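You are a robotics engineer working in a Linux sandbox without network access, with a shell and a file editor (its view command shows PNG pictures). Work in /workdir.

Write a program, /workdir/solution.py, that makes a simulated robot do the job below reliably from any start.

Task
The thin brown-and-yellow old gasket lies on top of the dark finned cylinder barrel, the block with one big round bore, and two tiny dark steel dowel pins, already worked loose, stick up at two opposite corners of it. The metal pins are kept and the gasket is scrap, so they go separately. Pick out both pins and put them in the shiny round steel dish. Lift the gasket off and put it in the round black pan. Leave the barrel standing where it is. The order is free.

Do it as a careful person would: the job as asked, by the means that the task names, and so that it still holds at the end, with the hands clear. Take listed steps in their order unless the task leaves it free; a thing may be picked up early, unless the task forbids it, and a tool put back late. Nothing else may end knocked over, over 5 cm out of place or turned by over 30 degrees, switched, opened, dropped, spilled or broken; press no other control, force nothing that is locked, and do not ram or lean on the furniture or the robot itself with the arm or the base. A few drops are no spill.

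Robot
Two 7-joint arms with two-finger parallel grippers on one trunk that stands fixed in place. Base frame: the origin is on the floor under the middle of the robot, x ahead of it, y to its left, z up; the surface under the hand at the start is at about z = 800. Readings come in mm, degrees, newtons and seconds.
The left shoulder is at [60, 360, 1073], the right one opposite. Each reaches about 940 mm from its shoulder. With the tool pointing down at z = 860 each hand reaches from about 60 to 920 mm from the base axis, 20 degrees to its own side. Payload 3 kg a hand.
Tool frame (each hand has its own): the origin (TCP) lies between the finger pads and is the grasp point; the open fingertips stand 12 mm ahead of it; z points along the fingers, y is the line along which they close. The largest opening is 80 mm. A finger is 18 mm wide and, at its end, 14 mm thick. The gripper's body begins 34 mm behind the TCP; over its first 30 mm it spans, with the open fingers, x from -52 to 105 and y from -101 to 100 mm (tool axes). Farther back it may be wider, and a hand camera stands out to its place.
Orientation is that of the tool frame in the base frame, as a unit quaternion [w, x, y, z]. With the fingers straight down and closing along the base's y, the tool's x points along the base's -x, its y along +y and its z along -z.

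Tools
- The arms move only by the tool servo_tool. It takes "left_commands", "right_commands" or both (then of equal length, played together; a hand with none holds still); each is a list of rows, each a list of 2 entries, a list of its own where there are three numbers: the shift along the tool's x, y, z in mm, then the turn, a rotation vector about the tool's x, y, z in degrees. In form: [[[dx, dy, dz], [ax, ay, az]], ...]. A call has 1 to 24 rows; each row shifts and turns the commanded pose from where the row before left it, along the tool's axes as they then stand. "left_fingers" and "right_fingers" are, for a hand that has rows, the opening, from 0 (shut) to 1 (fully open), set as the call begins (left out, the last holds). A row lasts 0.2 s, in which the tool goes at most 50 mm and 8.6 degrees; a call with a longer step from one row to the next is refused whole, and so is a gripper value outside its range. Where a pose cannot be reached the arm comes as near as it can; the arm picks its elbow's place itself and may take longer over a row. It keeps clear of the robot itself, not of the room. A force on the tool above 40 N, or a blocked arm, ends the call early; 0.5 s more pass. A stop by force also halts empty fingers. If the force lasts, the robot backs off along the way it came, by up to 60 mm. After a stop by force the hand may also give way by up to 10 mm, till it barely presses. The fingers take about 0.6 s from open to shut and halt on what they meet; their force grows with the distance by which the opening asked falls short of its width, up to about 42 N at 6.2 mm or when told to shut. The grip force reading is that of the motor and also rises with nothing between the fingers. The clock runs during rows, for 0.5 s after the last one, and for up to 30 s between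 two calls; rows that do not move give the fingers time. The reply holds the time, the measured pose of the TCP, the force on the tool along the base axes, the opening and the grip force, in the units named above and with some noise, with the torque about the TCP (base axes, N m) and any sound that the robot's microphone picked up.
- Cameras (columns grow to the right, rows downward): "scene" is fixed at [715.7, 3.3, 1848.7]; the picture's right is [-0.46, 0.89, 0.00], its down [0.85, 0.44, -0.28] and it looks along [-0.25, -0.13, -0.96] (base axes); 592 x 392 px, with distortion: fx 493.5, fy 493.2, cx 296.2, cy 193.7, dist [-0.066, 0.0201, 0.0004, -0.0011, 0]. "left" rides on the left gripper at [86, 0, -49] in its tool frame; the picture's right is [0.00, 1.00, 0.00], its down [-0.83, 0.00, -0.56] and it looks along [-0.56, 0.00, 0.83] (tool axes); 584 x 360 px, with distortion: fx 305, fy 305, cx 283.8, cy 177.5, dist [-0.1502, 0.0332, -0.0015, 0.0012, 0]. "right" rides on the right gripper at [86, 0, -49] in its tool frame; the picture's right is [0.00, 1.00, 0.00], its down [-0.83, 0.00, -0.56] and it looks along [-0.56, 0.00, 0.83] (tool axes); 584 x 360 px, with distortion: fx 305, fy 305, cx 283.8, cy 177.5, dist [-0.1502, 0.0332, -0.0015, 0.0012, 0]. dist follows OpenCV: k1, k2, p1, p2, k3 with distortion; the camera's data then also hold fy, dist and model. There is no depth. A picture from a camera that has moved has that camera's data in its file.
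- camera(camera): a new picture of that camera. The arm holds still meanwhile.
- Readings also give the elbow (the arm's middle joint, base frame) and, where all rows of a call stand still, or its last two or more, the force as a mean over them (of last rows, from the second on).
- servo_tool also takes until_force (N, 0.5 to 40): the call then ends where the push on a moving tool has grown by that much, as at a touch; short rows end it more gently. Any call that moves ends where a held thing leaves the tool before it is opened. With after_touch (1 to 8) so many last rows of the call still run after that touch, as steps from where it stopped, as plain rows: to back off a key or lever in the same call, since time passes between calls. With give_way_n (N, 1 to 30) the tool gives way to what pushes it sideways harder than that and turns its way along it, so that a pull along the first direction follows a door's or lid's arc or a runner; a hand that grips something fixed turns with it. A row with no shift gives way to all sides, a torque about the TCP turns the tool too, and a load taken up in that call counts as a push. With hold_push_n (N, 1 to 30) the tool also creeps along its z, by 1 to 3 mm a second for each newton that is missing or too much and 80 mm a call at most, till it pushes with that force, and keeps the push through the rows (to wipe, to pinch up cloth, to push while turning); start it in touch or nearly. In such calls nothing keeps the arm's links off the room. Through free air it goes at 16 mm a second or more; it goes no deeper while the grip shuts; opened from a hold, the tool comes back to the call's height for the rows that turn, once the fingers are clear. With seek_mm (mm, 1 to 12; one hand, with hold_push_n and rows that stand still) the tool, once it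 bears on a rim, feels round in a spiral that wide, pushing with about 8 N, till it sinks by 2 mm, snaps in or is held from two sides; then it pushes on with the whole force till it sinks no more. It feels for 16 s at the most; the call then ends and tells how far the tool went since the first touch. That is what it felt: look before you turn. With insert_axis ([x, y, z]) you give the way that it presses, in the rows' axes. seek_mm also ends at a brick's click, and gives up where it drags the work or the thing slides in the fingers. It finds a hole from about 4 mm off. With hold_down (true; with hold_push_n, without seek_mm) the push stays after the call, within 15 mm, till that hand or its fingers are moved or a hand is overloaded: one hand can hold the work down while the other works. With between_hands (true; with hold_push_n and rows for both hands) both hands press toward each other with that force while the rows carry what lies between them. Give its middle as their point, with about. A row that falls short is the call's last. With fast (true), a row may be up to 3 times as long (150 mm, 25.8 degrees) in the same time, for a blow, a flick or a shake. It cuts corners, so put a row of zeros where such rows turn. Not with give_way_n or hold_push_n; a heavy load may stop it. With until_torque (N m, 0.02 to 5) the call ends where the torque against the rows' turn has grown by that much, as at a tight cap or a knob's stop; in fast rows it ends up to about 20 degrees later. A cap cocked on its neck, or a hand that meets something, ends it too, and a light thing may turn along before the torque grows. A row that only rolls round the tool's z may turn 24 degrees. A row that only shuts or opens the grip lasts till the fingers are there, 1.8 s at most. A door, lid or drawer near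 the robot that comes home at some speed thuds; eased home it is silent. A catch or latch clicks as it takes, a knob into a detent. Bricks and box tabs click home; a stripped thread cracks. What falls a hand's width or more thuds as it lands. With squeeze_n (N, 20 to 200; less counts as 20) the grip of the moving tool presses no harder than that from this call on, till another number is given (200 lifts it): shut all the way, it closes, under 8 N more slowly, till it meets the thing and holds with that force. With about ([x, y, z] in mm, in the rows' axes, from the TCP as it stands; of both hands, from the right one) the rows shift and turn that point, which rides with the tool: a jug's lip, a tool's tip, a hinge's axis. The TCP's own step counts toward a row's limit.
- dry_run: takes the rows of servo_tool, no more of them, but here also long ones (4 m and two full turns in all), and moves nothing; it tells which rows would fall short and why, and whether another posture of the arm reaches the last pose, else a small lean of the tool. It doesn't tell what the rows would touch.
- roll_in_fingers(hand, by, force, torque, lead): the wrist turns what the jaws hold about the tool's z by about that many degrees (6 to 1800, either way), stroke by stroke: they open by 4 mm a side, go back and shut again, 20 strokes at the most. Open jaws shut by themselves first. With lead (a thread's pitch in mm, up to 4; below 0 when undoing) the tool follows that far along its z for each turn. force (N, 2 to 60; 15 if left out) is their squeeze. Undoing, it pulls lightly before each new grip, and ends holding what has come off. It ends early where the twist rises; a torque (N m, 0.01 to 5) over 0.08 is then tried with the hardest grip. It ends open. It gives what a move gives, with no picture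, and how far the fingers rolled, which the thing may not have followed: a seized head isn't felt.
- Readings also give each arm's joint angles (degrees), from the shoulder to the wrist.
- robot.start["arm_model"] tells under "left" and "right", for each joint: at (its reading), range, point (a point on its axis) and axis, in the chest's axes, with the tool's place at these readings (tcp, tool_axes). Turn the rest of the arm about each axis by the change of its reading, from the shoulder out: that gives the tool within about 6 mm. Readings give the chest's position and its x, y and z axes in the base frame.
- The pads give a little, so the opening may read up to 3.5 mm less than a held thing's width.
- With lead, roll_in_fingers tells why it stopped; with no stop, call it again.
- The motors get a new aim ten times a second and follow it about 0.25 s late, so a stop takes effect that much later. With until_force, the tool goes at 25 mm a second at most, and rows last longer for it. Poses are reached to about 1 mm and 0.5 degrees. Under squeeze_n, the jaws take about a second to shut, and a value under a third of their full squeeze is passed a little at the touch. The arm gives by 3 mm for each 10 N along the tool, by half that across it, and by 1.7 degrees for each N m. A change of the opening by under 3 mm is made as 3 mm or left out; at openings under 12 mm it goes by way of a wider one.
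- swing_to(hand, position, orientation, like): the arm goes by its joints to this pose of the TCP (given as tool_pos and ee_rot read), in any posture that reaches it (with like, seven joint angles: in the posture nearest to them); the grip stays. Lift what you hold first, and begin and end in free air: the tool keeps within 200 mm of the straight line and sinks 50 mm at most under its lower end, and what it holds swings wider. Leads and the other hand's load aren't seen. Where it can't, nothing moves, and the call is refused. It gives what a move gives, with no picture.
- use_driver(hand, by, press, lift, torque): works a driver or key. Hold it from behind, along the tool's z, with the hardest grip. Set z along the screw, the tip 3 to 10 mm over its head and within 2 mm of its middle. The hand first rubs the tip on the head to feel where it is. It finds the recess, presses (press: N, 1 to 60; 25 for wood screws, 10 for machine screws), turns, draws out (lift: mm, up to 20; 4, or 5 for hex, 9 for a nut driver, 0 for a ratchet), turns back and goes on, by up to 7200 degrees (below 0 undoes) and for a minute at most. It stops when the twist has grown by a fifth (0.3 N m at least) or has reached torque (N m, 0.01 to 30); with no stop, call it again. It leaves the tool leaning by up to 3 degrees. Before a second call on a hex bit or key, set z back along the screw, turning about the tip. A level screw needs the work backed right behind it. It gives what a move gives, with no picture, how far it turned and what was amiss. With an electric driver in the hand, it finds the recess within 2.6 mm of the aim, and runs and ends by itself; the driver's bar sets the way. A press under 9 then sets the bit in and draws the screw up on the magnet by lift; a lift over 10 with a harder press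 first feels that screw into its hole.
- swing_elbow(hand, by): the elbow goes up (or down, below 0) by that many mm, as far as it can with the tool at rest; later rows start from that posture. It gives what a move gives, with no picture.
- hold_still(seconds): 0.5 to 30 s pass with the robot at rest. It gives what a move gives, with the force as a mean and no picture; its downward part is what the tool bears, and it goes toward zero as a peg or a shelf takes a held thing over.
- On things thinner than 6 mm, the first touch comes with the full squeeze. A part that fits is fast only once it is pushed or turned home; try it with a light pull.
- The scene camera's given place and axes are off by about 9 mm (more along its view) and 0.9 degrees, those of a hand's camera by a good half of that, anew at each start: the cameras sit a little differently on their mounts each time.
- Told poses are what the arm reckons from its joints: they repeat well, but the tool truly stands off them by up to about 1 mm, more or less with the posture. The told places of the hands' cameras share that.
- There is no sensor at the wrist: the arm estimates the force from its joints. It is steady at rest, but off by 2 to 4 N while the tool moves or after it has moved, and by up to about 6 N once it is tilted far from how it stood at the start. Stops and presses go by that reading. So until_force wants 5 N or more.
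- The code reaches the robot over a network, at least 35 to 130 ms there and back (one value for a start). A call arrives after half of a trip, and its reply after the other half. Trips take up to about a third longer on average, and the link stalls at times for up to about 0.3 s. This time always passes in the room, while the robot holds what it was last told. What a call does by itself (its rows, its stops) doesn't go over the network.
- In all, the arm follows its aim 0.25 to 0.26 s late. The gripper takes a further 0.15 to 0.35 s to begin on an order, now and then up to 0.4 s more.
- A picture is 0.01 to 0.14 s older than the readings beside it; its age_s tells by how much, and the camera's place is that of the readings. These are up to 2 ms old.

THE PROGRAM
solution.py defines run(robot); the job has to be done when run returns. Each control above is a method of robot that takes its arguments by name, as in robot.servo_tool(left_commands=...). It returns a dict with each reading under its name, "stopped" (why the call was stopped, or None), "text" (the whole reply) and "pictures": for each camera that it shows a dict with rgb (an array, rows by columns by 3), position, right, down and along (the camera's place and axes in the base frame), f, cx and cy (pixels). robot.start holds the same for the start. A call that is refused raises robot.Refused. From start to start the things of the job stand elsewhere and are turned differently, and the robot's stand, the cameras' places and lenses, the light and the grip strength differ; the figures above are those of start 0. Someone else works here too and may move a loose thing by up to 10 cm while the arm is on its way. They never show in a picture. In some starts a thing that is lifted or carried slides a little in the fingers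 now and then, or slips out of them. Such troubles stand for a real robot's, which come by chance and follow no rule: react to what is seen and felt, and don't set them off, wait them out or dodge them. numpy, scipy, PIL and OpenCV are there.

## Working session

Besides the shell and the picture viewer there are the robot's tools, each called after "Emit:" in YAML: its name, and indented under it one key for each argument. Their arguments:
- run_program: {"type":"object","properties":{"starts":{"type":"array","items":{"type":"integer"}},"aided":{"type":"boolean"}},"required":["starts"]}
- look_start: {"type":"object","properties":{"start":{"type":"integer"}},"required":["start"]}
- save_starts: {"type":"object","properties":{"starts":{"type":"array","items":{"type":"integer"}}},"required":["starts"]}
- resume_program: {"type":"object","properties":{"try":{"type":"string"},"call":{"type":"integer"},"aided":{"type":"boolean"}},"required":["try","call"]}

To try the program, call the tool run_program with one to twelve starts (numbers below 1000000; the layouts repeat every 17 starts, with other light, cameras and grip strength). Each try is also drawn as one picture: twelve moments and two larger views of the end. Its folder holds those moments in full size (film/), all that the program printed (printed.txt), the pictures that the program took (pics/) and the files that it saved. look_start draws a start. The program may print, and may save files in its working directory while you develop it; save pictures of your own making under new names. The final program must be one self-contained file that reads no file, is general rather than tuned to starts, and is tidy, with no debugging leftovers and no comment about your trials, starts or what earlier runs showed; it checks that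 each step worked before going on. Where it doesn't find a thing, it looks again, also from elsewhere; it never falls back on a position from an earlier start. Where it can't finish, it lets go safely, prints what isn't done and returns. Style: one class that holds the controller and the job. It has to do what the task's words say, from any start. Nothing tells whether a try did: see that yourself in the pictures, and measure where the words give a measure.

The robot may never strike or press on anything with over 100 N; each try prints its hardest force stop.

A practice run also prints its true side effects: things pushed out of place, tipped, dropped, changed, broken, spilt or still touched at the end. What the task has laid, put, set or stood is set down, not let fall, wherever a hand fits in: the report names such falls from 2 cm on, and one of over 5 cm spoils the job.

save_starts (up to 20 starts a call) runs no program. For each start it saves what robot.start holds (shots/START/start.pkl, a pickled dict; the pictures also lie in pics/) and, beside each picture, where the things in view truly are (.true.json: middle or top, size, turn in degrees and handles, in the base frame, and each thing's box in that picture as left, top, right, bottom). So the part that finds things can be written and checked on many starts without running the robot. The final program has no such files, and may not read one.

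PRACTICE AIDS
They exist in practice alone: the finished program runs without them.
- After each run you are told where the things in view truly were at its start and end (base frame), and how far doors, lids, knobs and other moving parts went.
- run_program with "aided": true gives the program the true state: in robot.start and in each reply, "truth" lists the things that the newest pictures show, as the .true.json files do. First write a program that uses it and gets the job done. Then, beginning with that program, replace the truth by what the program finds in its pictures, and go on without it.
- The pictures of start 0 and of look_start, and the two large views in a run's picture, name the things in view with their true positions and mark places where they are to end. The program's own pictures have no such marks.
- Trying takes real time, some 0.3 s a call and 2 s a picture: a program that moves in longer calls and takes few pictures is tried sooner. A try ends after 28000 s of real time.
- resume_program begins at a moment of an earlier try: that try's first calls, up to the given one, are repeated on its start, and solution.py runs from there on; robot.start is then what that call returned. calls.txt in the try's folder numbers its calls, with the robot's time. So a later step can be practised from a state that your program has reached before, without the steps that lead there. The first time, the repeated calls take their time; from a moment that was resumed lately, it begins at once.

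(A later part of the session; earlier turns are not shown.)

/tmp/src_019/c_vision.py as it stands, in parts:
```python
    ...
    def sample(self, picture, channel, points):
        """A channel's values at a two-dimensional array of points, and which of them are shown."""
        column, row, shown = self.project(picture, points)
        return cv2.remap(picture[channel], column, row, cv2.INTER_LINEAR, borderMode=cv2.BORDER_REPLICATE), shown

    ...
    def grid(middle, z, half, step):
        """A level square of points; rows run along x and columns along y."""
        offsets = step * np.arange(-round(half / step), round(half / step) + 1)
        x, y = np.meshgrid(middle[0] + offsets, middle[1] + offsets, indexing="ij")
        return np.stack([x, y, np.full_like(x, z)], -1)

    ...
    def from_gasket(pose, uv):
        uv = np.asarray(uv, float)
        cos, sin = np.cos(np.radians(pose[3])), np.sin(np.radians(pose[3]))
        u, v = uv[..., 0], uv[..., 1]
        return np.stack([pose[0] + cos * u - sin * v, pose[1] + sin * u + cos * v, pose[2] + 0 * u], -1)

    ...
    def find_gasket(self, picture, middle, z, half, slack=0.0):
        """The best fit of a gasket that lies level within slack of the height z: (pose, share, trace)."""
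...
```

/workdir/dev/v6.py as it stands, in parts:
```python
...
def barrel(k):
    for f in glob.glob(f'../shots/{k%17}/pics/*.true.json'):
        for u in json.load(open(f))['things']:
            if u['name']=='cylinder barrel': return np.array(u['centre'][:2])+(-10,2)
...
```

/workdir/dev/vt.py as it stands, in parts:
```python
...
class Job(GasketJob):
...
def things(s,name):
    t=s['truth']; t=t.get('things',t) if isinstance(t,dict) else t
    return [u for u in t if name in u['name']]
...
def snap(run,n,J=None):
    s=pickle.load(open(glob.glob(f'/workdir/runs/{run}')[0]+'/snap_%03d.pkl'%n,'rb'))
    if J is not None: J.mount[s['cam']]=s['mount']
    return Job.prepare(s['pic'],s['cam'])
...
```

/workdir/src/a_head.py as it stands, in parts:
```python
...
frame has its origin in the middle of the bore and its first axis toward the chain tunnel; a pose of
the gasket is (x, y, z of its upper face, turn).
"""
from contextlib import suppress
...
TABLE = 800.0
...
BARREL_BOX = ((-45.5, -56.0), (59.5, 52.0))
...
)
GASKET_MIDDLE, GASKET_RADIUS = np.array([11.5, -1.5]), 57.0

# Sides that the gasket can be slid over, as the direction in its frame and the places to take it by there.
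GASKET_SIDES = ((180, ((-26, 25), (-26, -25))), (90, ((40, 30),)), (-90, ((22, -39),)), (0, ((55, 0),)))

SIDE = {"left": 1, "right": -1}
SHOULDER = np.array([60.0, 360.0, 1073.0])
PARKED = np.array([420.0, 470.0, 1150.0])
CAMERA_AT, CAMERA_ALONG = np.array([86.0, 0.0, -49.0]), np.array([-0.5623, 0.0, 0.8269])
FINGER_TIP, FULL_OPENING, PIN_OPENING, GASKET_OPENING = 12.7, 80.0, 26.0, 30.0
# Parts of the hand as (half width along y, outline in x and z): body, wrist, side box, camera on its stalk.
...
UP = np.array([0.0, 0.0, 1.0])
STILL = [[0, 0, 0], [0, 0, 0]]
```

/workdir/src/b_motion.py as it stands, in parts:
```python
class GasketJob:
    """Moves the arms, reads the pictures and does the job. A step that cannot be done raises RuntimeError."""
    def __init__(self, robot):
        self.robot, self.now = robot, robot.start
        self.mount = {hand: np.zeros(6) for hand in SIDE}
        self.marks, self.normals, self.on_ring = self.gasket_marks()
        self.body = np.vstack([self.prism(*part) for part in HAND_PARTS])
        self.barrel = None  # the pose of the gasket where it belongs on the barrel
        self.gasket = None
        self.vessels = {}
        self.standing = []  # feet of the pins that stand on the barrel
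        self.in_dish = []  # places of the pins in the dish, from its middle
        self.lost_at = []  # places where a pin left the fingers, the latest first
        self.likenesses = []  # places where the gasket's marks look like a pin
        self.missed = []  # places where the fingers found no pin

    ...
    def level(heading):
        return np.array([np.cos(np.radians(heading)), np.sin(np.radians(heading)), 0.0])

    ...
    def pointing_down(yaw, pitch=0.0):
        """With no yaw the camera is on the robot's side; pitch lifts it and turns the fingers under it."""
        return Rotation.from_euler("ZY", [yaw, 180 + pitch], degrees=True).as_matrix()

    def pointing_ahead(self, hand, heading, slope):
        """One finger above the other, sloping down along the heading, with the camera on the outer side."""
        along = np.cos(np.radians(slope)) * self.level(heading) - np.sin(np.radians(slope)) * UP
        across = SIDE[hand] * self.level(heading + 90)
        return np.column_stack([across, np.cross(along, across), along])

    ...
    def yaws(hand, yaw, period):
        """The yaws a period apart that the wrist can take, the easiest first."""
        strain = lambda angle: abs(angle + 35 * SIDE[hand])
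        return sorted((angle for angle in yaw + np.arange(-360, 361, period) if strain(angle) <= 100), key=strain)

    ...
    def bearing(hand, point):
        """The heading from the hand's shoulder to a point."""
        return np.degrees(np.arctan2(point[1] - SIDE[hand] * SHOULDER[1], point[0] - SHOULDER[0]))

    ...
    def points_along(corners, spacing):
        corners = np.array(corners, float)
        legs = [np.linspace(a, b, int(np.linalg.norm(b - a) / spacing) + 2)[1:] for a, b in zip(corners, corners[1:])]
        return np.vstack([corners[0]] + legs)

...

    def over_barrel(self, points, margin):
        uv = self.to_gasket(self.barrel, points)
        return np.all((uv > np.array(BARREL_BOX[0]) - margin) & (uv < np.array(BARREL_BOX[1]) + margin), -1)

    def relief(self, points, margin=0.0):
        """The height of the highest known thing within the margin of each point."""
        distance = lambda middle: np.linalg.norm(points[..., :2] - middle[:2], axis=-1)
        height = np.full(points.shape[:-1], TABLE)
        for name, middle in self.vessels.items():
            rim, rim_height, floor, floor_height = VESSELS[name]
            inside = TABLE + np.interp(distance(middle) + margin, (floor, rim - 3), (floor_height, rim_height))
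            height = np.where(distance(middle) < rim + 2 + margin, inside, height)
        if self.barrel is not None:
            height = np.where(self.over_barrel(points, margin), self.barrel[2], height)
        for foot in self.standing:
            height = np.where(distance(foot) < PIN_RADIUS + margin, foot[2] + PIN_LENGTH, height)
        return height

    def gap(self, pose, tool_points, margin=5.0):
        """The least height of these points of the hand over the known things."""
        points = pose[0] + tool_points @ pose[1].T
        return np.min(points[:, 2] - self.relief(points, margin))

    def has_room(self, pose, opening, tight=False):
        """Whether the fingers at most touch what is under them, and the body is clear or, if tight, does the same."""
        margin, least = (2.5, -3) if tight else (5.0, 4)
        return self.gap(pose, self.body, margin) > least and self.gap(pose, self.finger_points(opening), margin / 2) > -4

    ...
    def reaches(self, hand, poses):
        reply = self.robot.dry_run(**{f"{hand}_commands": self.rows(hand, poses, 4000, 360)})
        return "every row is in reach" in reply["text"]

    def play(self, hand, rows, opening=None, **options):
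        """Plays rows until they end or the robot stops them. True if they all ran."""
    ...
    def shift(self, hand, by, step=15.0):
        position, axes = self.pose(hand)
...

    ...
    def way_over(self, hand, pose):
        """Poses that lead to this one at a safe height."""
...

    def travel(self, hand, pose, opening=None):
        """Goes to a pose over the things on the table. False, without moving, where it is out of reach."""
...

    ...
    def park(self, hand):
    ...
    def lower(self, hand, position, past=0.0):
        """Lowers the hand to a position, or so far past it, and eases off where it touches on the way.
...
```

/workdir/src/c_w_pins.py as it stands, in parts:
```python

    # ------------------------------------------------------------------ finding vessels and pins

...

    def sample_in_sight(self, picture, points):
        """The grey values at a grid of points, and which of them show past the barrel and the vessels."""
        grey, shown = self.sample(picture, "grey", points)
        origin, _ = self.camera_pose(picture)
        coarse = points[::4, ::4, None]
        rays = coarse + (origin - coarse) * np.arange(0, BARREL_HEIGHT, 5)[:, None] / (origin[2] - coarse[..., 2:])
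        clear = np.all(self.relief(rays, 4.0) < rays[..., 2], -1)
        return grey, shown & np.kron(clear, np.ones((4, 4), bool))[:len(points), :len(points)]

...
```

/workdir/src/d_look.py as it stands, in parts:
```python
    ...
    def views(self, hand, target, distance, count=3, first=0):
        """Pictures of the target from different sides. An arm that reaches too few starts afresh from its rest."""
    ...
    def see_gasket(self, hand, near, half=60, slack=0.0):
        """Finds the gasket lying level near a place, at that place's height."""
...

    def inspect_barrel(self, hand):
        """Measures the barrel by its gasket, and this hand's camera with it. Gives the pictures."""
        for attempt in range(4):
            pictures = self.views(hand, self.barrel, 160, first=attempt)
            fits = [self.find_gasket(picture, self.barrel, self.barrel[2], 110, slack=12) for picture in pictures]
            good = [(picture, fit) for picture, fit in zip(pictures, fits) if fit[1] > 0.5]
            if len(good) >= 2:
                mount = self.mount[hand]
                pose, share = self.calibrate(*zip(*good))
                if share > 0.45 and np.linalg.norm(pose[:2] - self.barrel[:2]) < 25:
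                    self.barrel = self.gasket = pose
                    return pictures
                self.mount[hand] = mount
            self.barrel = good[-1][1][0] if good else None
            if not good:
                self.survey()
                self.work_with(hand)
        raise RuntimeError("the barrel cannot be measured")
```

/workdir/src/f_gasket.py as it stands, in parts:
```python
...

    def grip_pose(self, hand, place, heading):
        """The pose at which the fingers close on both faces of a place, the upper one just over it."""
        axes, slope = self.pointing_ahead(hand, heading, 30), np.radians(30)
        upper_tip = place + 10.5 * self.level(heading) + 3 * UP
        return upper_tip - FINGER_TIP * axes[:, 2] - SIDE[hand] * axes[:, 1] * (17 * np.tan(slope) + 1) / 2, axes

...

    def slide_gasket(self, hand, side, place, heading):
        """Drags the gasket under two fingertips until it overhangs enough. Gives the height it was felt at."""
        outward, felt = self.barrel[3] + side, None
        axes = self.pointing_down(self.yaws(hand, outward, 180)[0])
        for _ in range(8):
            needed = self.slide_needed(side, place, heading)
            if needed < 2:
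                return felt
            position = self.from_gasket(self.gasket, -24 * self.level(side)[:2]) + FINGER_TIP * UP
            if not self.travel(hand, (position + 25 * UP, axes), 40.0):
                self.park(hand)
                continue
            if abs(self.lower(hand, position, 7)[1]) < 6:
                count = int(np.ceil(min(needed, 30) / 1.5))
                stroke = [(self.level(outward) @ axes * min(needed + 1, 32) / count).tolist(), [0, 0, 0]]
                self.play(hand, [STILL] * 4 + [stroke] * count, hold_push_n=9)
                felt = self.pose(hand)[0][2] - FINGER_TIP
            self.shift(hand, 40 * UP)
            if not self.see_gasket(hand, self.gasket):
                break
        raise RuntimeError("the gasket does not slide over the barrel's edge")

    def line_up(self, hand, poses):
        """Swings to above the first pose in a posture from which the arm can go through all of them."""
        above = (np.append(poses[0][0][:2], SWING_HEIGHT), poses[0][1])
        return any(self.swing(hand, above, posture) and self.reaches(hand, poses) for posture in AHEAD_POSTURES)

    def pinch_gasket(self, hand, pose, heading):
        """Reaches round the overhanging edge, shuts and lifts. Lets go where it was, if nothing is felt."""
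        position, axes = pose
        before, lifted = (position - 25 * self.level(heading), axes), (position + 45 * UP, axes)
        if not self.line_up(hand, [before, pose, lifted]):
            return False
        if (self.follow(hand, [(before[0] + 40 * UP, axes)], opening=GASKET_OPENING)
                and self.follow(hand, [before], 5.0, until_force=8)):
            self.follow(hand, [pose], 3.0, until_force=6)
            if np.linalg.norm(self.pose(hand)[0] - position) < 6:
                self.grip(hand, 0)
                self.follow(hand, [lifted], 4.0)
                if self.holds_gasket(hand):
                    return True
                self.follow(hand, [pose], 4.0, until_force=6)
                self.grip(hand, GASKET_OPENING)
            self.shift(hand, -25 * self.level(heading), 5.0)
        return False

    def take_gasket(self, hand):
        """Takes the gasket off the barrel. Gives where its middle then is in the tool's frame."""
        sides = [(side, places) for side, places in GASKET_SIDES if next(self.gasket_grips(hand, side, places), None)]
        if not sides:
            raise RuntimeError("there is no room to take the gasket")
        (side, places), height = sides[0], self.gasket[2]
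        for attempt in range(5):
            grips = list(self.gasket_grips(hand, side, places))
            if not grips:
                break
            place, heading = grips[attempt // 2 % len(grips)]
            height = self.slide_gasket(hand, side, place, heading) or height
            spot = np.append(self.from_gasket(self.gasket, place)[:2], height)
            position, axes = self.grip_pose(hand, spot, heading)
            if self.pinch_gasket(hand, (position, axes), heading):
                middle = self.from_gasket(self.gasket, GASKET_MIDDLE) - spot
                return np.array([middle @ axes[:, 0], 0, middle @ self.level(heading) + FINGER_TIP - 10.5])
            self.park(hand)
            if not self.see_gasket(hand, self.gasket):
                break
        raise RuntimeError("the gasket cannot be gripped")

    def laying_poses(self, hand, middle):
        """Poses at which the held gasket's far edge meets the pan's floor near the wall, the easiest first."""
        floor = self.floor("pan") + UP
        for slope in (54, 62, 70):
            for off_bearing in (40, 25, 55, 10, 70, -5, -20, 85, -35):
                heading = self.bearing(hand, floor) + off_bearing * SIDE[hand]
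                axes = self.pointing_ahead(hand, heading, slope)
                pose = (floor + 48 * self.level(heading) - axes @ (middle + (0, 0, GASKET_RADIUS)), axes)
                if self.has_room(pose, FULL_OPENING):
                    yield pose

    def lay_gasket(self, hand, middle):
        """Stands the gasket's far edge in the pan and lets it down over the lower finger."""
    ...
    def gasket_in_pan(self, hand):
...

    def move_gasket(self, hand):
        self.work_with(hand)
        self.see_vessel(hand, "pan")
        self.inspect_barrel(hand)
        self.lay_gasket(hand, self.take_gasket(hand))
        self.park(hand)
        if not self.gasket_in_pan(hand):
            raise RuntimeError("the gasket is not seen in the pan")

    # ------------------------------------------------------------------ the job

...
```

View /workdir/v.png

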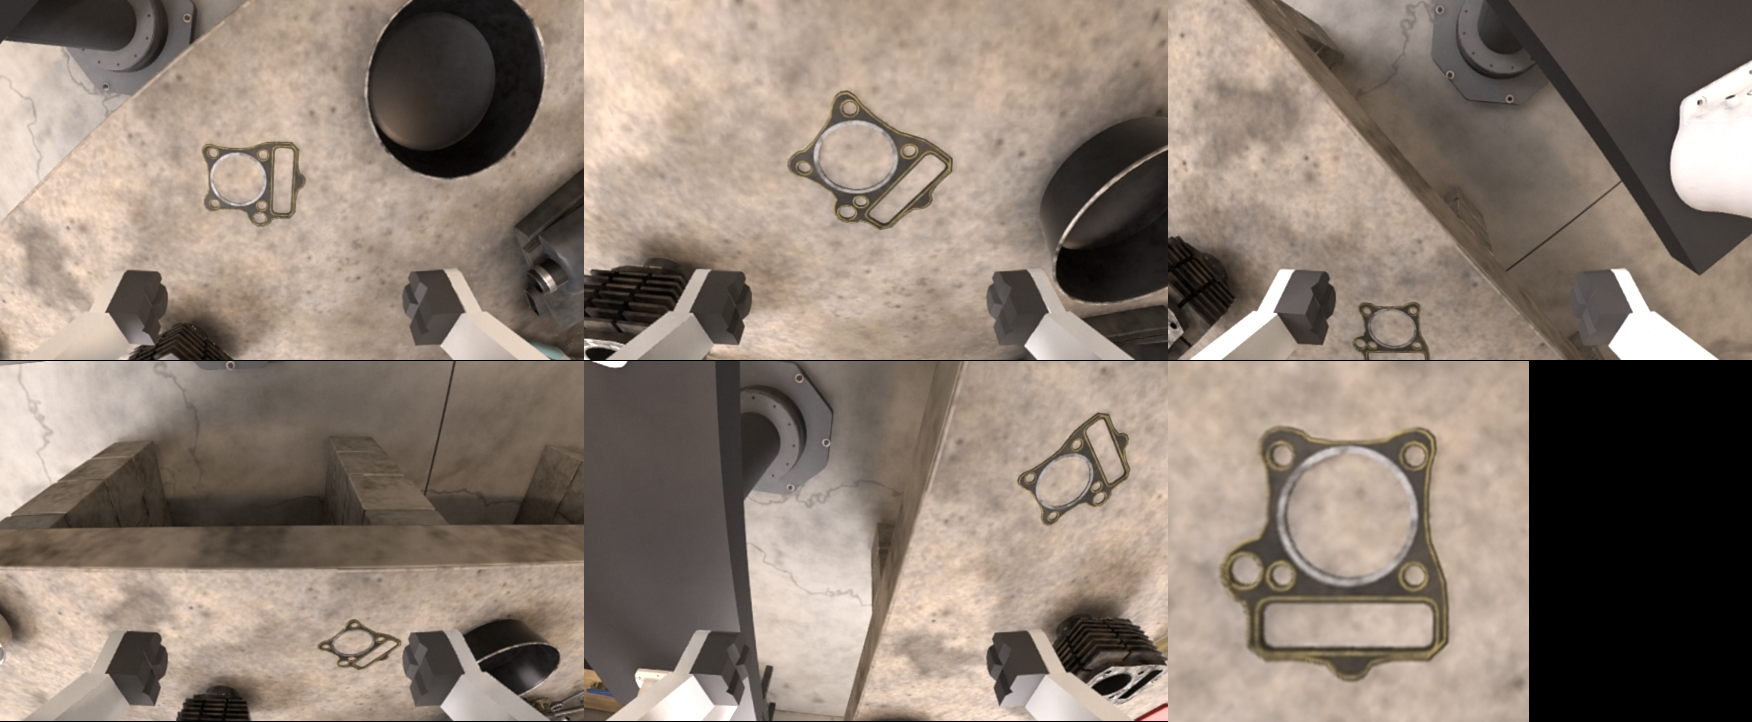

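```bash
cd /workdir; python3 - <<'E'
def sub(f,a,b):
    s=open(f).read(); assert s.count(a)==1,(f,a,s.count(a)); open(f,'w').write(s.replace(a,b))
H='src/a_head.py'; M='src/b_motion.py'; P='src/e_pins.py'; G='src/f_gasket.py'; L='src/d_look.py'; V='src/c_w_pins.py'
sub(H,'''
# Sides that the gasket can be slid over, as the direction in its frame and the places to take it by there.
GASKET_SIDES = ((180, ((-26, 25), (-26, -25))), (90, ((40, 30),)), (-90, ((22, -39),)), (0, ((55, 0),)))
''','''GASKET_LOBES = ((-26, 25), (-26, -25), (40, 30), (22, -39), (55, 0))
''')
sub(H,'PARKED =','PLATE_FRONT, PLATE_TOP = 165.0, 740.0  # the plate that the arms stand on\nPARKED =')
sub(H,'''the gasket is (x, y, z of its upper face, turn).
''','''the gasket is (x, y, z of its upper face, turn). An edge is (its outward heading, its offset that way).
''')
sub(M,'''        self.vessels = {}
''','''        self.vessels = {}
        self.table_edge = None
''')
sub(M,'''        for name, middle in self.vessels.items():
            rim,''','''        if self.table_edge is not None:
            height = np.where(self.beyond(self.table_edge, points) > margin,
                              np.where(points[..., 0] < PLATE_FRONT + margin, PLATE_TOP, 0), height)
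        for name, middle in self.vessels.items():
            rim,''')
sub(M,'''    def over_barrel(''','''    def beyond(self, edge, points):
        """How far points lie outside an edge."""
        return points[..., :2] @ self.level(edge[0])[:2] - edge[1]

    def over_barrel(''')
sub(V,'''    def sample_in_sight(''','''    def find_table_edge(self, pictures, middle, half):
        """The straight edge across the robot's front that all views show at the table's height, and how clearly."""
        best = (None, 0.0)
        for outward in np.arange(174, 186.1, 0.5):
            points = self.from_gasket((*middle[:2], TABLE, outward), self.grid((0, 0), 0, half, 1.0))
            clearness = []
            for picture in pictures:
                grey, shown = self.sample(picture, "grey", points)
                slope = gaussian_filter1d(np.log(grey + 15), 1.2, 0, order=1)
                line = np.abs(np.sum(shown * slope / np.hypot(slope, 0.01), 1)) / np.maximum(shown.sum(1), 0.6 * half)
                clearness.append(gaussian_filter1d(line, 1.5))
            score = np.min(clearness, 0)
            best = max(best, ((outward, points[score.argmax(), 0] @ self.level(outward)), score.max()), key=lambda fit: fit[1])
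        return best

    def sample_in_sight(''')
sub(V,'finding vessels and pins',"finding vessels, edges and pins")
sub(L,'''    def inspect_barrel(''','''    def seek_gasket(self, hand, near):
        """Finds the gasket that was lost near a place, on the table or back on the barrel."""
        for index, offset in enumerate([np.zeros(3)] * 2 + [150 * self.level(heading) for heading in range(0, 360, 90)]):
            with suppress(RuntimeError):
                picture, = self.views(hand, np.append((near + offset)[:2], TABLE), 300, count=1, first=(3 + index) % 6)
                for z in (TABLE + GASKET_THICKNESS, self.barrel[2]):
                    pose, share, _ = self.find_gasket(picture, near + offset, z, 160)
                    if share > 0.4 and self.see_gasket(hand, pose):
                        return True
        return False

    def see_table_edge(self, hand):
        """Finds the table's edge between the robot and the nearest of the things."""
        nearest = min(thing[0] for thing in (self.barrel, self.gasket, *self.vessels.values()))
        middle = np.array([(PLATE_FRONT + nearest) / 2, 60.0 * SIDE[hand], TABLE])
        for first in (0, 3):
            edge, clearness = self.find_table_edge(self.views(hand, middle, 300, first=first), middle,
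                                                   max(nearest - middle[0], 100))
            if clearness > 0.35:
                self.table_edge = edge
                return
        raise RuntimeError("the table's edge is not seen")

    def inspect_barrel(''')
sub(H,'GASKET_MIDDLE, GASKET_RADIUS = np.array([11.5, -1.5]), 57.0','GASKET_MIDDLE, GASKET_RADIUS, GASKET_THICKNESS = np.array([11.5, -1.5]), 57.0, 1.2')
s=open(G).read()
a=s.index('    def grip_pose'); b=s.index('    def line_up')
s=s[:a]+'''    def drag_gasket(self, hand, heading, length):
        """Drags the gasket under two fingertips on its ring, and finds it again. Gives the height it was felt at."""
        way, felt = length * self.level(heading), None
        misalignment = lambda yaw: abs((yaw - heading + 90) % 180 - 90)
        for yaw, offset, tight in ((yaw, offset, tight) for tight in (False, True) for offset in (20, 0, -20)
                                   for yaw in sorted(self.yaws(hand, heading, 15), key=misalignment)):
            axes = self.pointing_down(yaw)
            position = self.gasket[:3] + FINGER_TIP * UP - np.copysign(1, axes[:, 0] @ way) * offset * axes[:, 0]
            hover, stages = (position + 25 * UP, axes), [(position + share * way, axes) for share in (0, 0.5, 1)]
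            if (all(self.has_room(pose, DRAG_OPENING, tight) for pose in stages)
                    and self.reaches(hand, self.way_over(hand, hover) + stages)):
                break
        else:
            self.park(hand)
            return None
        if self.travel(hand, hover, DRAG_OPENING) and abs(self.lower(hand, position, 7)[1]) < 6:
            count = min(int(np.ceil(length / 1.5)), 20)
            self.play(hand, [STILL] * 4 + [[(way @ axes / count).tolist(), [0, 0, 0]]] * count, hold_push_n=9)
            felt = self.pose(hand)[0][2] - FINGER_TIP
        self.shift(hand, 40 * UP)
        if not self.see_gasket(hand, self.gasket[:3] + way / 2, 60 + length / 2):
            raise RuntimeError("the gasket is lost from sight")
        return felt

    def grip_pose(self, hand, spot, heading, slope):
        """The pose at which the fingers close on both faces of a spot, the upper one just over it."""
        axes, wedge = self.pointing_ahead(hand, heading, slope), 17 * np.tan(np.radians(slope)) + 1
        upper_tip = spot + 10.5 * self.level(heading) + 3 * UP
        return upper_tip - FINGER_TIP * axes[:, 2] - SIDE[hand] * axes[:, 1] * wedge / 2, axes

    def slide_needed(self, edge, spot, heading):
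        """How far a spot of the gasket has yet to go over an edge for the lower finger to stay off that."""
        tips = spot + 10.5 * self.level(heading) + np.outer((-9, 9), self.level(heading + 90))
        return -np.min(self.beyond(edge, tips))

    def gasket_grips(self, hand, edge, gasket):
        """The lobes, headings and slopes by which the hand has room to take a gasket once it overhangs an edge."""
        outmost = lambda lobe: self.beyond(edge, self.from_gasket(gasket, lobe))
        lobes = [lobe for lobe in GASKET_LOBES if outmost(lobe) > max(map(outmost, GASKET_LOBES)) - 6]
        for slope, askew, lobe in product((30, 40), (0, -14, 14, -28, 28, -42, 42), lobes[::SIDE[hand]]):
            heading, spot = edge[0] + 180 + askew * SIDE[hand], self.from_gasket(gasket, lobe)
            spot += self.level(edge[0]) * self.slide_needed(edge, spot, heading)
            position, axes = self.grip_pose(hand, spot, heading, slope)
            off_bearing = (SIDE[hand] * (heading - self.bearing(hand, position)) + 180) % 360 - 180
            if -70 < off_bearing < 110 and all(self.gap((position - back * self.level(heading), axes), self.body, 8.0) > 8
                                               for back in (0, 25)):
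                yield lobe, heading, slope

    def slide_over(self, hand, edge, lobe, heading):
        """Drags the gasket until a lobe overhangs an edge enough. Gives where that lobe then is."""
        height = self.gasket[2]
        for _ in range(8):
            spot = self.from_gasket(self.gasket, lobe)
            needed = self.slide_needed(edge, spot, heading)
            if needed < 2:
                return np.append(spot[:2], height)
            height = self.drag_gasket(hand, edge[0], min(needed + 1, 40)) or height
        raise RuntimeError("the gasket does not slide over the edge")

    def bring_to_table_edge(self, hand):
        """Drags the gasket round the other things to where the hand can come at the table's edge."""
        edge = self.table_edge
        goals = np.array([(0, SIDE[hand] * y, TABLE) for y in range(-100, 101, 20)])
        goals -= np.outer(self.beyond(edge, goals) + GASKET_RADIUS, self.level(edge[0]))

        def cost(way):
            path = self.points_along(way, 10)
            rubbing = sum(self.relief(path, GASKET_RADIUS + margin) > TABLE for margin in (-20, -8, 4, 16))
            astray = (self.beyond(edge, path) > 5 - GASKET_RADIUS) | (path[:, 0] > self.barrel[0] + 50)
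            return (1 + rubbing ** 3 + 20 * astray)[1:] @ np.linalg.norm(np.diff(path, axis=0), axis=1)

        for _ in range(14):
            start = np.append(self.from_gasket(self.gasket, GASKET_MIDDLE)[:2], TABLE)
            if abs(start[1]) < 110 and self.beyond(edge, start) > -GASKET_RADIUS - 15:
                return
            corners = [[]] + [[start + radius * self.level(heading)] for radius in (40, 90, 160) for heading in range(0, 360, 15)]
            way = min(([start, *corner, goal] for corner in corners for goal in goals), key=cost)
            leg = way[1] - start
            self.drag_gasket(hand, np.degrees(np.arctan2(leg[1], leg[0])), min(np.linalg.norm(leg), 80))
        raise RuntimeError("the gasket cannot be brought to the table's edge")

'''+s[b:]
a=s.index('    def take_gasket'); b=s.index('    def laying_poses')
s=s[:a]+'''    def take_gasket(self, hand):
        """Takes the gasket at an edge of what it lies on. Gives where its middle then is in the tool's frame."""
        if self.gasket[2] < self.barrel[2] - 20:
            self.see_table_edge(hand)
            self.bring_to_table_edge(hand)
            edges = [self.table_edge]
        else:
            corners = self.from_gasket(self.barrel, BARREL_BOX)
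            edges = [(outward, np.max(corners @ self.level(outward))) for outward in self.barrel[3] + np.array([180, 90, -90, 0])]
        for attempt in range(5):
            grips = [(edge, *grip) for edge in edges for grip in self.gasket_grips(hand, edge, self.gasket)]
            if not grips:
                break
            edge, lobe, heading, slope = grips[attempt // 2 % len(grips)]
            spot = self.slide_over(hand, edge, lobe, heading)
            position, axes = self.grip_pose(hand, spot, heading, slope)
            if self.pinch_gasket(hand, (position, axes), heading):
                middle = self.from_gasket(self.gasket, GASKET_MIDDLE) - spot
                return np.array([middle @ axes[:, 0], 0, middle @ self.level(heading) + FINGER_TIP - 10.5])
            self.park(hand)
            if not self.see_gasket(hand, self.gasket):
                break
        raise RuntimeError("the gasket cannot be gripped")

'''+s[b:]
s=s.replace('(position + 45 * UP, axes)','(position - 105 * axes[2, 2] * UP, axes)')
a=s.index('        self.lay_gasket(hand, self.take_gasket(hand))'); b=s.index('    # ------------------------------------------------------------------ the job')
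s=s[:a]+'''        for _ in range(4):
            self.lay_gasket(hand, self.take_gasket(hand))
            left_at = self.pose(hand)[0]
            self.park(hand)
            if self.gasket_in_pan(hand):
                return
            if not self.seek_gasket(hand, left_at):
                break
        raise RuntimeError("the gasket is not seen in the pan")

'''+s[b:]
open(G,'w').write(s)
sub(H,'FINGER_TIP, FULL_OPENING, PIN_OPENING, GASKET_OPENING = 12.7, 80.0, 26.0, 30.0','FINGER_TIP = 12.7\nFULL_OPENING, PIN_OPENING, GASKET_OPENING, DRAG_OPENING = 80.0, 26.0, 30.0, 40.0')
sub('dev/trace.py','slide_gasket','slide_over drag_gasket bring_to_table_edge see_table_edge find_table_edge seek_gasket')
E
cat > /tmp/a.py <<'E'
exec(open('/workdir/dev/vt.py').read())
J=Job(); J.mount['left']=np.array([0.2, 2.5, 2.8, 0.2, -0.2, -0.1]); ims=[]
P=[snap('025_start50',n) for n in range(1,8)]
t=time.time(); print(J.find_table_edge(P[4:],np.array([310,150,800]),145),time.time()-t)
for p in P[4:]+P[:2]: print(J.find_table_edge([p],np.array([340,150,800]),100))
print(J.find_table_edge(P[4:],np.array([470,100,800]),100),J.find_table_edge(P[4:],np.array([240,100,800]),100))
E
python3 /tmp/a.py
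cat > dev/e14.py <<'E'

def run(robot):
    J = GasketJob(robot)
    J.barrel = np.array([629.5, 48.2, 889.1, 0.5]); J.vessels = {'dish': np.array([453., -293, 841]), 'pan': np.array([524., 442, 853])}
    J.mount['left'] = np.array([0.2, 2.5, 2.8, 0.2, -0.2, -0.1])
    at = J.pose("left")[0]; J.park("left")
    print(J.seek_gasket("left", at))
    J.lay_gasket("left", J.take_gasket("left")); J.park("left"); print(J.gasket_in_pan("left"))
E
dev/build.sh dev/trace.py dev/e14.py
```

```text
((np.float64(181.5), np.float64(-373.82031298860375)), np.float64(0.9448354152428107)) 0.31202244758605957
((np.float64(180.0), np.float64(-370.99999999999994)), np.float64(0.9797327785341531))
((np.float64(181.5), np.float64(-372.8100327378705)), np.float64(0.971386259150464))
((np.float64(180.5), np.float64(-371.29603416657426)), np.float64(0.9765572888332457))
((np.float64(174.0), np.float64(-236.4581749350649)), np.float64(0.8255344566519973))
((np.float64(180.5), np.float64(-375.2960341665743)), np.float64(0.5928870466257394))
((np.float64(179.5), np.float64(-369.10945029032314)), np.float64(0.9548566419526587)) ((np.float64(184.0), np.float64(-207.39101943677036)), np.float64(0.4284685936274921))
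1128 solution.py
```

Emit:
resume_program:
  try: "024_start50"
  call: 262

```text
start 50: the program crashed; ended at 375 s after 42 calls; force stops 0; side effects: none; picture: runs/026_start50/film.png
truly, at the start (base frame, mm): dowel pin middle [645.0, 20.0, 896.0], turned -90.0 degrees; steel parts dish middle [453.0, -293.0, 821.0], turned 65.0 degrees; dowel pin middle [615.0, 80.0, 896.0], turned -90.0 degrees; old head gasket middle [645.0, 44.0, 889.0], turned -90.0 degrees; drain pan middle [524.0, 442.0, 826.0], turned -13.0 degrees; cylinder barrel middle [640.0, 48.0, 844.0], turned -90.0 degrees; air filter box middle [784.0, 538.0, 843.0], turned -90.0 degrees
truly, at the end (base frame, mm): dowel pin middle [426.0, -297.0, 821.0], turned -111.0 degrees; steel parts dish middle [453.0, -293.0, 821.0], turned 65.0 degrees; dowel pin middle [455.0, -292.0, 818.0], turned -80.0 degrees; old head gasket middle [428.0, 523.0, 801.0], turned 3.0 degrees; drain pan middle [524.0, 442.0, 826.0], turned -13.0 degrees; cylinder barrel middle [640.0, 48.0, 844.0], turned -90.0 degrees; air filter box middle [784.0, 538.0, 843.0], turned -90.0 degrees; petrol bottle middle [882.0, 129.0, 843.0], turned 149.0 degrees
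False
Traceback (most recent call last):
  File "solution.py", line 1128, in run
    J.lay_gasket("left", J.take_gasket("left")); J.park("left"); print(J.gasket_in_pan("left"))
                         ~~~~~~~~~~~~~^^^^^^^^
  File "solution.py", line 1101, in w
    try: r = fn(self, *a, **k)
             ~~^^^^^^^^^^^^^^^
  File "solution.py", line 962, in take_gasket
    if self.gasket[2] < self.barrel[2] - 20:
       ~~~~~~~~~~~^^^
TypeError: 'NoneType' object is not subscriptable
```

```bash
cd /workdir; grep -v "picture left\|> see_gasket\|< see_gasket\|> lower\|92[0-9].[0-9]\],z\|93[0-9].[0-9]\],z" runs/026_start50/log.txt | sed 's/ z\[[^]]*\]//; s/,z\[[^]]*\]//' | cut -c1-175 | head -90
```

```text
> swing left ([420.0, 470.0, 1150.0]) (0,-20,0,..7,0)
  follow left ([513.7, 375.0, 1080.0]) 30.00 -> True | t331.6 p[513.8, 375.2, 1079.5] F[0.1, 0.6, -0.8] w1.0  q[15, -27, -13, 152, -60, 36, -2]
< swing True | t333.5 p[419.4, 470.4, 1150.4] F[1.3, 0.6, -1.5] w1.0  q[12, -36, -24, 138, -14, 75, -23]
> seek_gasket left [513.7, 375.0, 997.6]
  follow left ([490.5, 391.3, 1013.7]) -> True | t336.9 p[490.0, 391.2, 1012.3] F[-0.5, 1.6, 0.9] w80.0  q[20, -9, -21, 135, -12, 66, -28]
  find_gasket pic [513.7, 375.0, 997.6] 801.20 160 -> ([605.2, 428.3, 801.2, -139.9],0.29) cpu0.1
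  find_gasket pic [513.7, 375.0, 997.6] 889.10 160 -> ([356.2, 349.2, 889.1, -89.3],0.25) cpu0.2
  follow left ([450.4, 321.8, 999.1]) -> True | t341.5 p[450.9, 322.2, 998.9] F[0.0, 1.8, 0.5] w80.0  q[14, -21, -8, 152, -4, 48, 48]
  find_gasket pic [513.7, 375.0, 997.6] 801.20 160 -> ([420.7, 534.8, 801.2, -86.2],0.39) cpu0.1
  find_gasket pic [513.7, 375.0, 997.6] 889.10 160 -> ([413.3, 428.3, 889.1, 71.5],0.30) cpu0.1
  follow left ([563.0, 459.5, 970.9]) -> True | t346.1 p[562.8, 460.2, 971.2] F[-0.2, 0.1, -0.4] w80.0  q[23, -1, -37, 138, 19, 35, -68]
  find_gasket pic [663.7, 375.0, 997.6] 801.20 160 -> ([609.5, 416.2, 801.2, -122.3],0.31) cpu0.1
  find_gasket pic [663.7, 375.0, 997.6] 889.10 160 -> ([506.7, 465.4, 889.1, -64.4],0.23) cpu0.1
  follow left ([512.4, 523.4, 1015.6]) -> True | t350.7 p[512.5, 523.3, 1015.2] F[0.6, -0.9, -0.3] w80.0  q[15, 4, -39, 120, 12, 76, 20]
  find_gasket pic [513.7, 525.0, 997.6] 801.20 160 -> ([421.1, 535.4, 801.2, -87.3],0.53) cpu0.1
    find_gasket pic [421.1, 535.4, 801.2, -87.3] 801.20 60 0.00 -> ([420.7, 535.2, 801.2, -87.2],0.41) cpu0.1
    find_gasket pic [421.1, 535.4, 801.2, -87.3] 801.20 60 0.00 -> ([419.6, 534.7, 801.2, -19.3],0.31) cpu0.1
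  find_gasket pic [513.7, 525.0, 997.6] 889.10 160 -> ([503.1, 434.1, 889.1, 71.6],0.34) cpu0.1
  follow left ([281.0, 375.0, 999.1]) -> True | t363.4 p[281.3, 374.8, 998.4] F[-0.6, 1.6, 0.4] w80.0  q[-52, -89, 50, 173, 50, 93, -47]
  find_gasket pic [363.7, 375.0, 997.6] 801.20 160 -> ([420.4, 535.6, 801.2, -86.4],0.43) cpu0.1
    find_gasket pic [420.4, 535.6, 801.2, -86.4] 801.20 60 0.00 -> ([420.8, 535.2, 801.2, -87.6],0.41) cpu0.1
    find_gasket pic [420.4, 535.6, 801.2, -86.4] 801.20 60 0.00 -> ([420.3, 535.7, 801.2, -139.0],0.33) cpu0.1
  find_gasket pic [363.7, 375.0, 997.6] 889.10 160 -> ([328.8, 470.1, 889.1, -87.7],0.34) cpu0.1
  follow left ([499.3, 306.4, 999.1]) -> True | t374.5 p[498.8, 306.2, 999.9] F[-0.7, 1.6, 0.3] w80.0  q[-71, -46, 72, 140, 49, 66, -109]
  find_gasket pic [513.7, 225.0, 997.6] 801.20 160 -> ([355.3, 277.1, 801.2, -110.3],0.30) cpu0.1
  find_gasket pic [513.7, 225.0, 997.6] 889.10 160 -> ([372.4, 232.0, 889.1, -45.4],0.31) cpu0.1
< seek_gasket False
> take_gasket left
  ! take_gasket TypeError("'NoneType' object is not subscriptable")
```

```bash
cd /workdir; ls; ls dev src runs | head -100; wc -l src/*.py; cat dev/build.sh
```

```text
dev
pics
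runs
shots
solution.py
src
start0
v.png
dev:
base.py
build.sh
drops.py
e1.py
e10.py
e11.py
e12.py
e13.py
e14.py
e2.py
e3.py
e4.py
e5.py
e6.py
e7.py
e8.py
e9.py
fused.npy
geo.py
gm.py
k2.py
k3.py
kin.py
m0.npy
m0.png
m12.png
m16.png
m4.png
m8.png
mont.py
mounts.pkl
rows.pkl
s1.py
sum.sh
t1.py
t2.py
t3.py
trace.py
truth.py
v.png
v1.py
v2.py
v3.py
v4.py
v5.py
v6.py
vt.py

runs:
002_start0
003_start0
004_start0
005_start0
006_start0
006_start3
006_start4
007_start0
008_start0
009_start0
010_start1
010_start15
010_start2
010_start5
010_start6
010_start7
011_start10
011_start11
011_start12
011_start13
011_start14
011_start16
011_start2
011_start3
011_start5
011_start6
011_start8
011_start9
012_start2
013_start13
014_start13
015_start0
015_start10
015_start13
015_start15
015_start2
015_start3
015_start4
015_start7
016_start0
016_start1
017_start1
017_start14
017_start15
017_start2
017_start6
017_start8
018_start20
018_start21
018_start22
   62 src/a_head.py
  207 src/b_motion.py
  181 src/c_vision.py
   86 src/c_w_pins.py
  126 src/d_look.py
  181 src/e_pins.py
  238 src/f_gasket.py
 1081 total
#!/bin/bash
# usage: build.sh [extra dev files]
cd /workdir; cat src/[a-z]_*.py "$@" > solution.py; python3 -m pyflakes solution.py 2>/dev/null; python3 -c "import ast;ast.parse(open('solution.py').read())"; wc -l solution.py
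```

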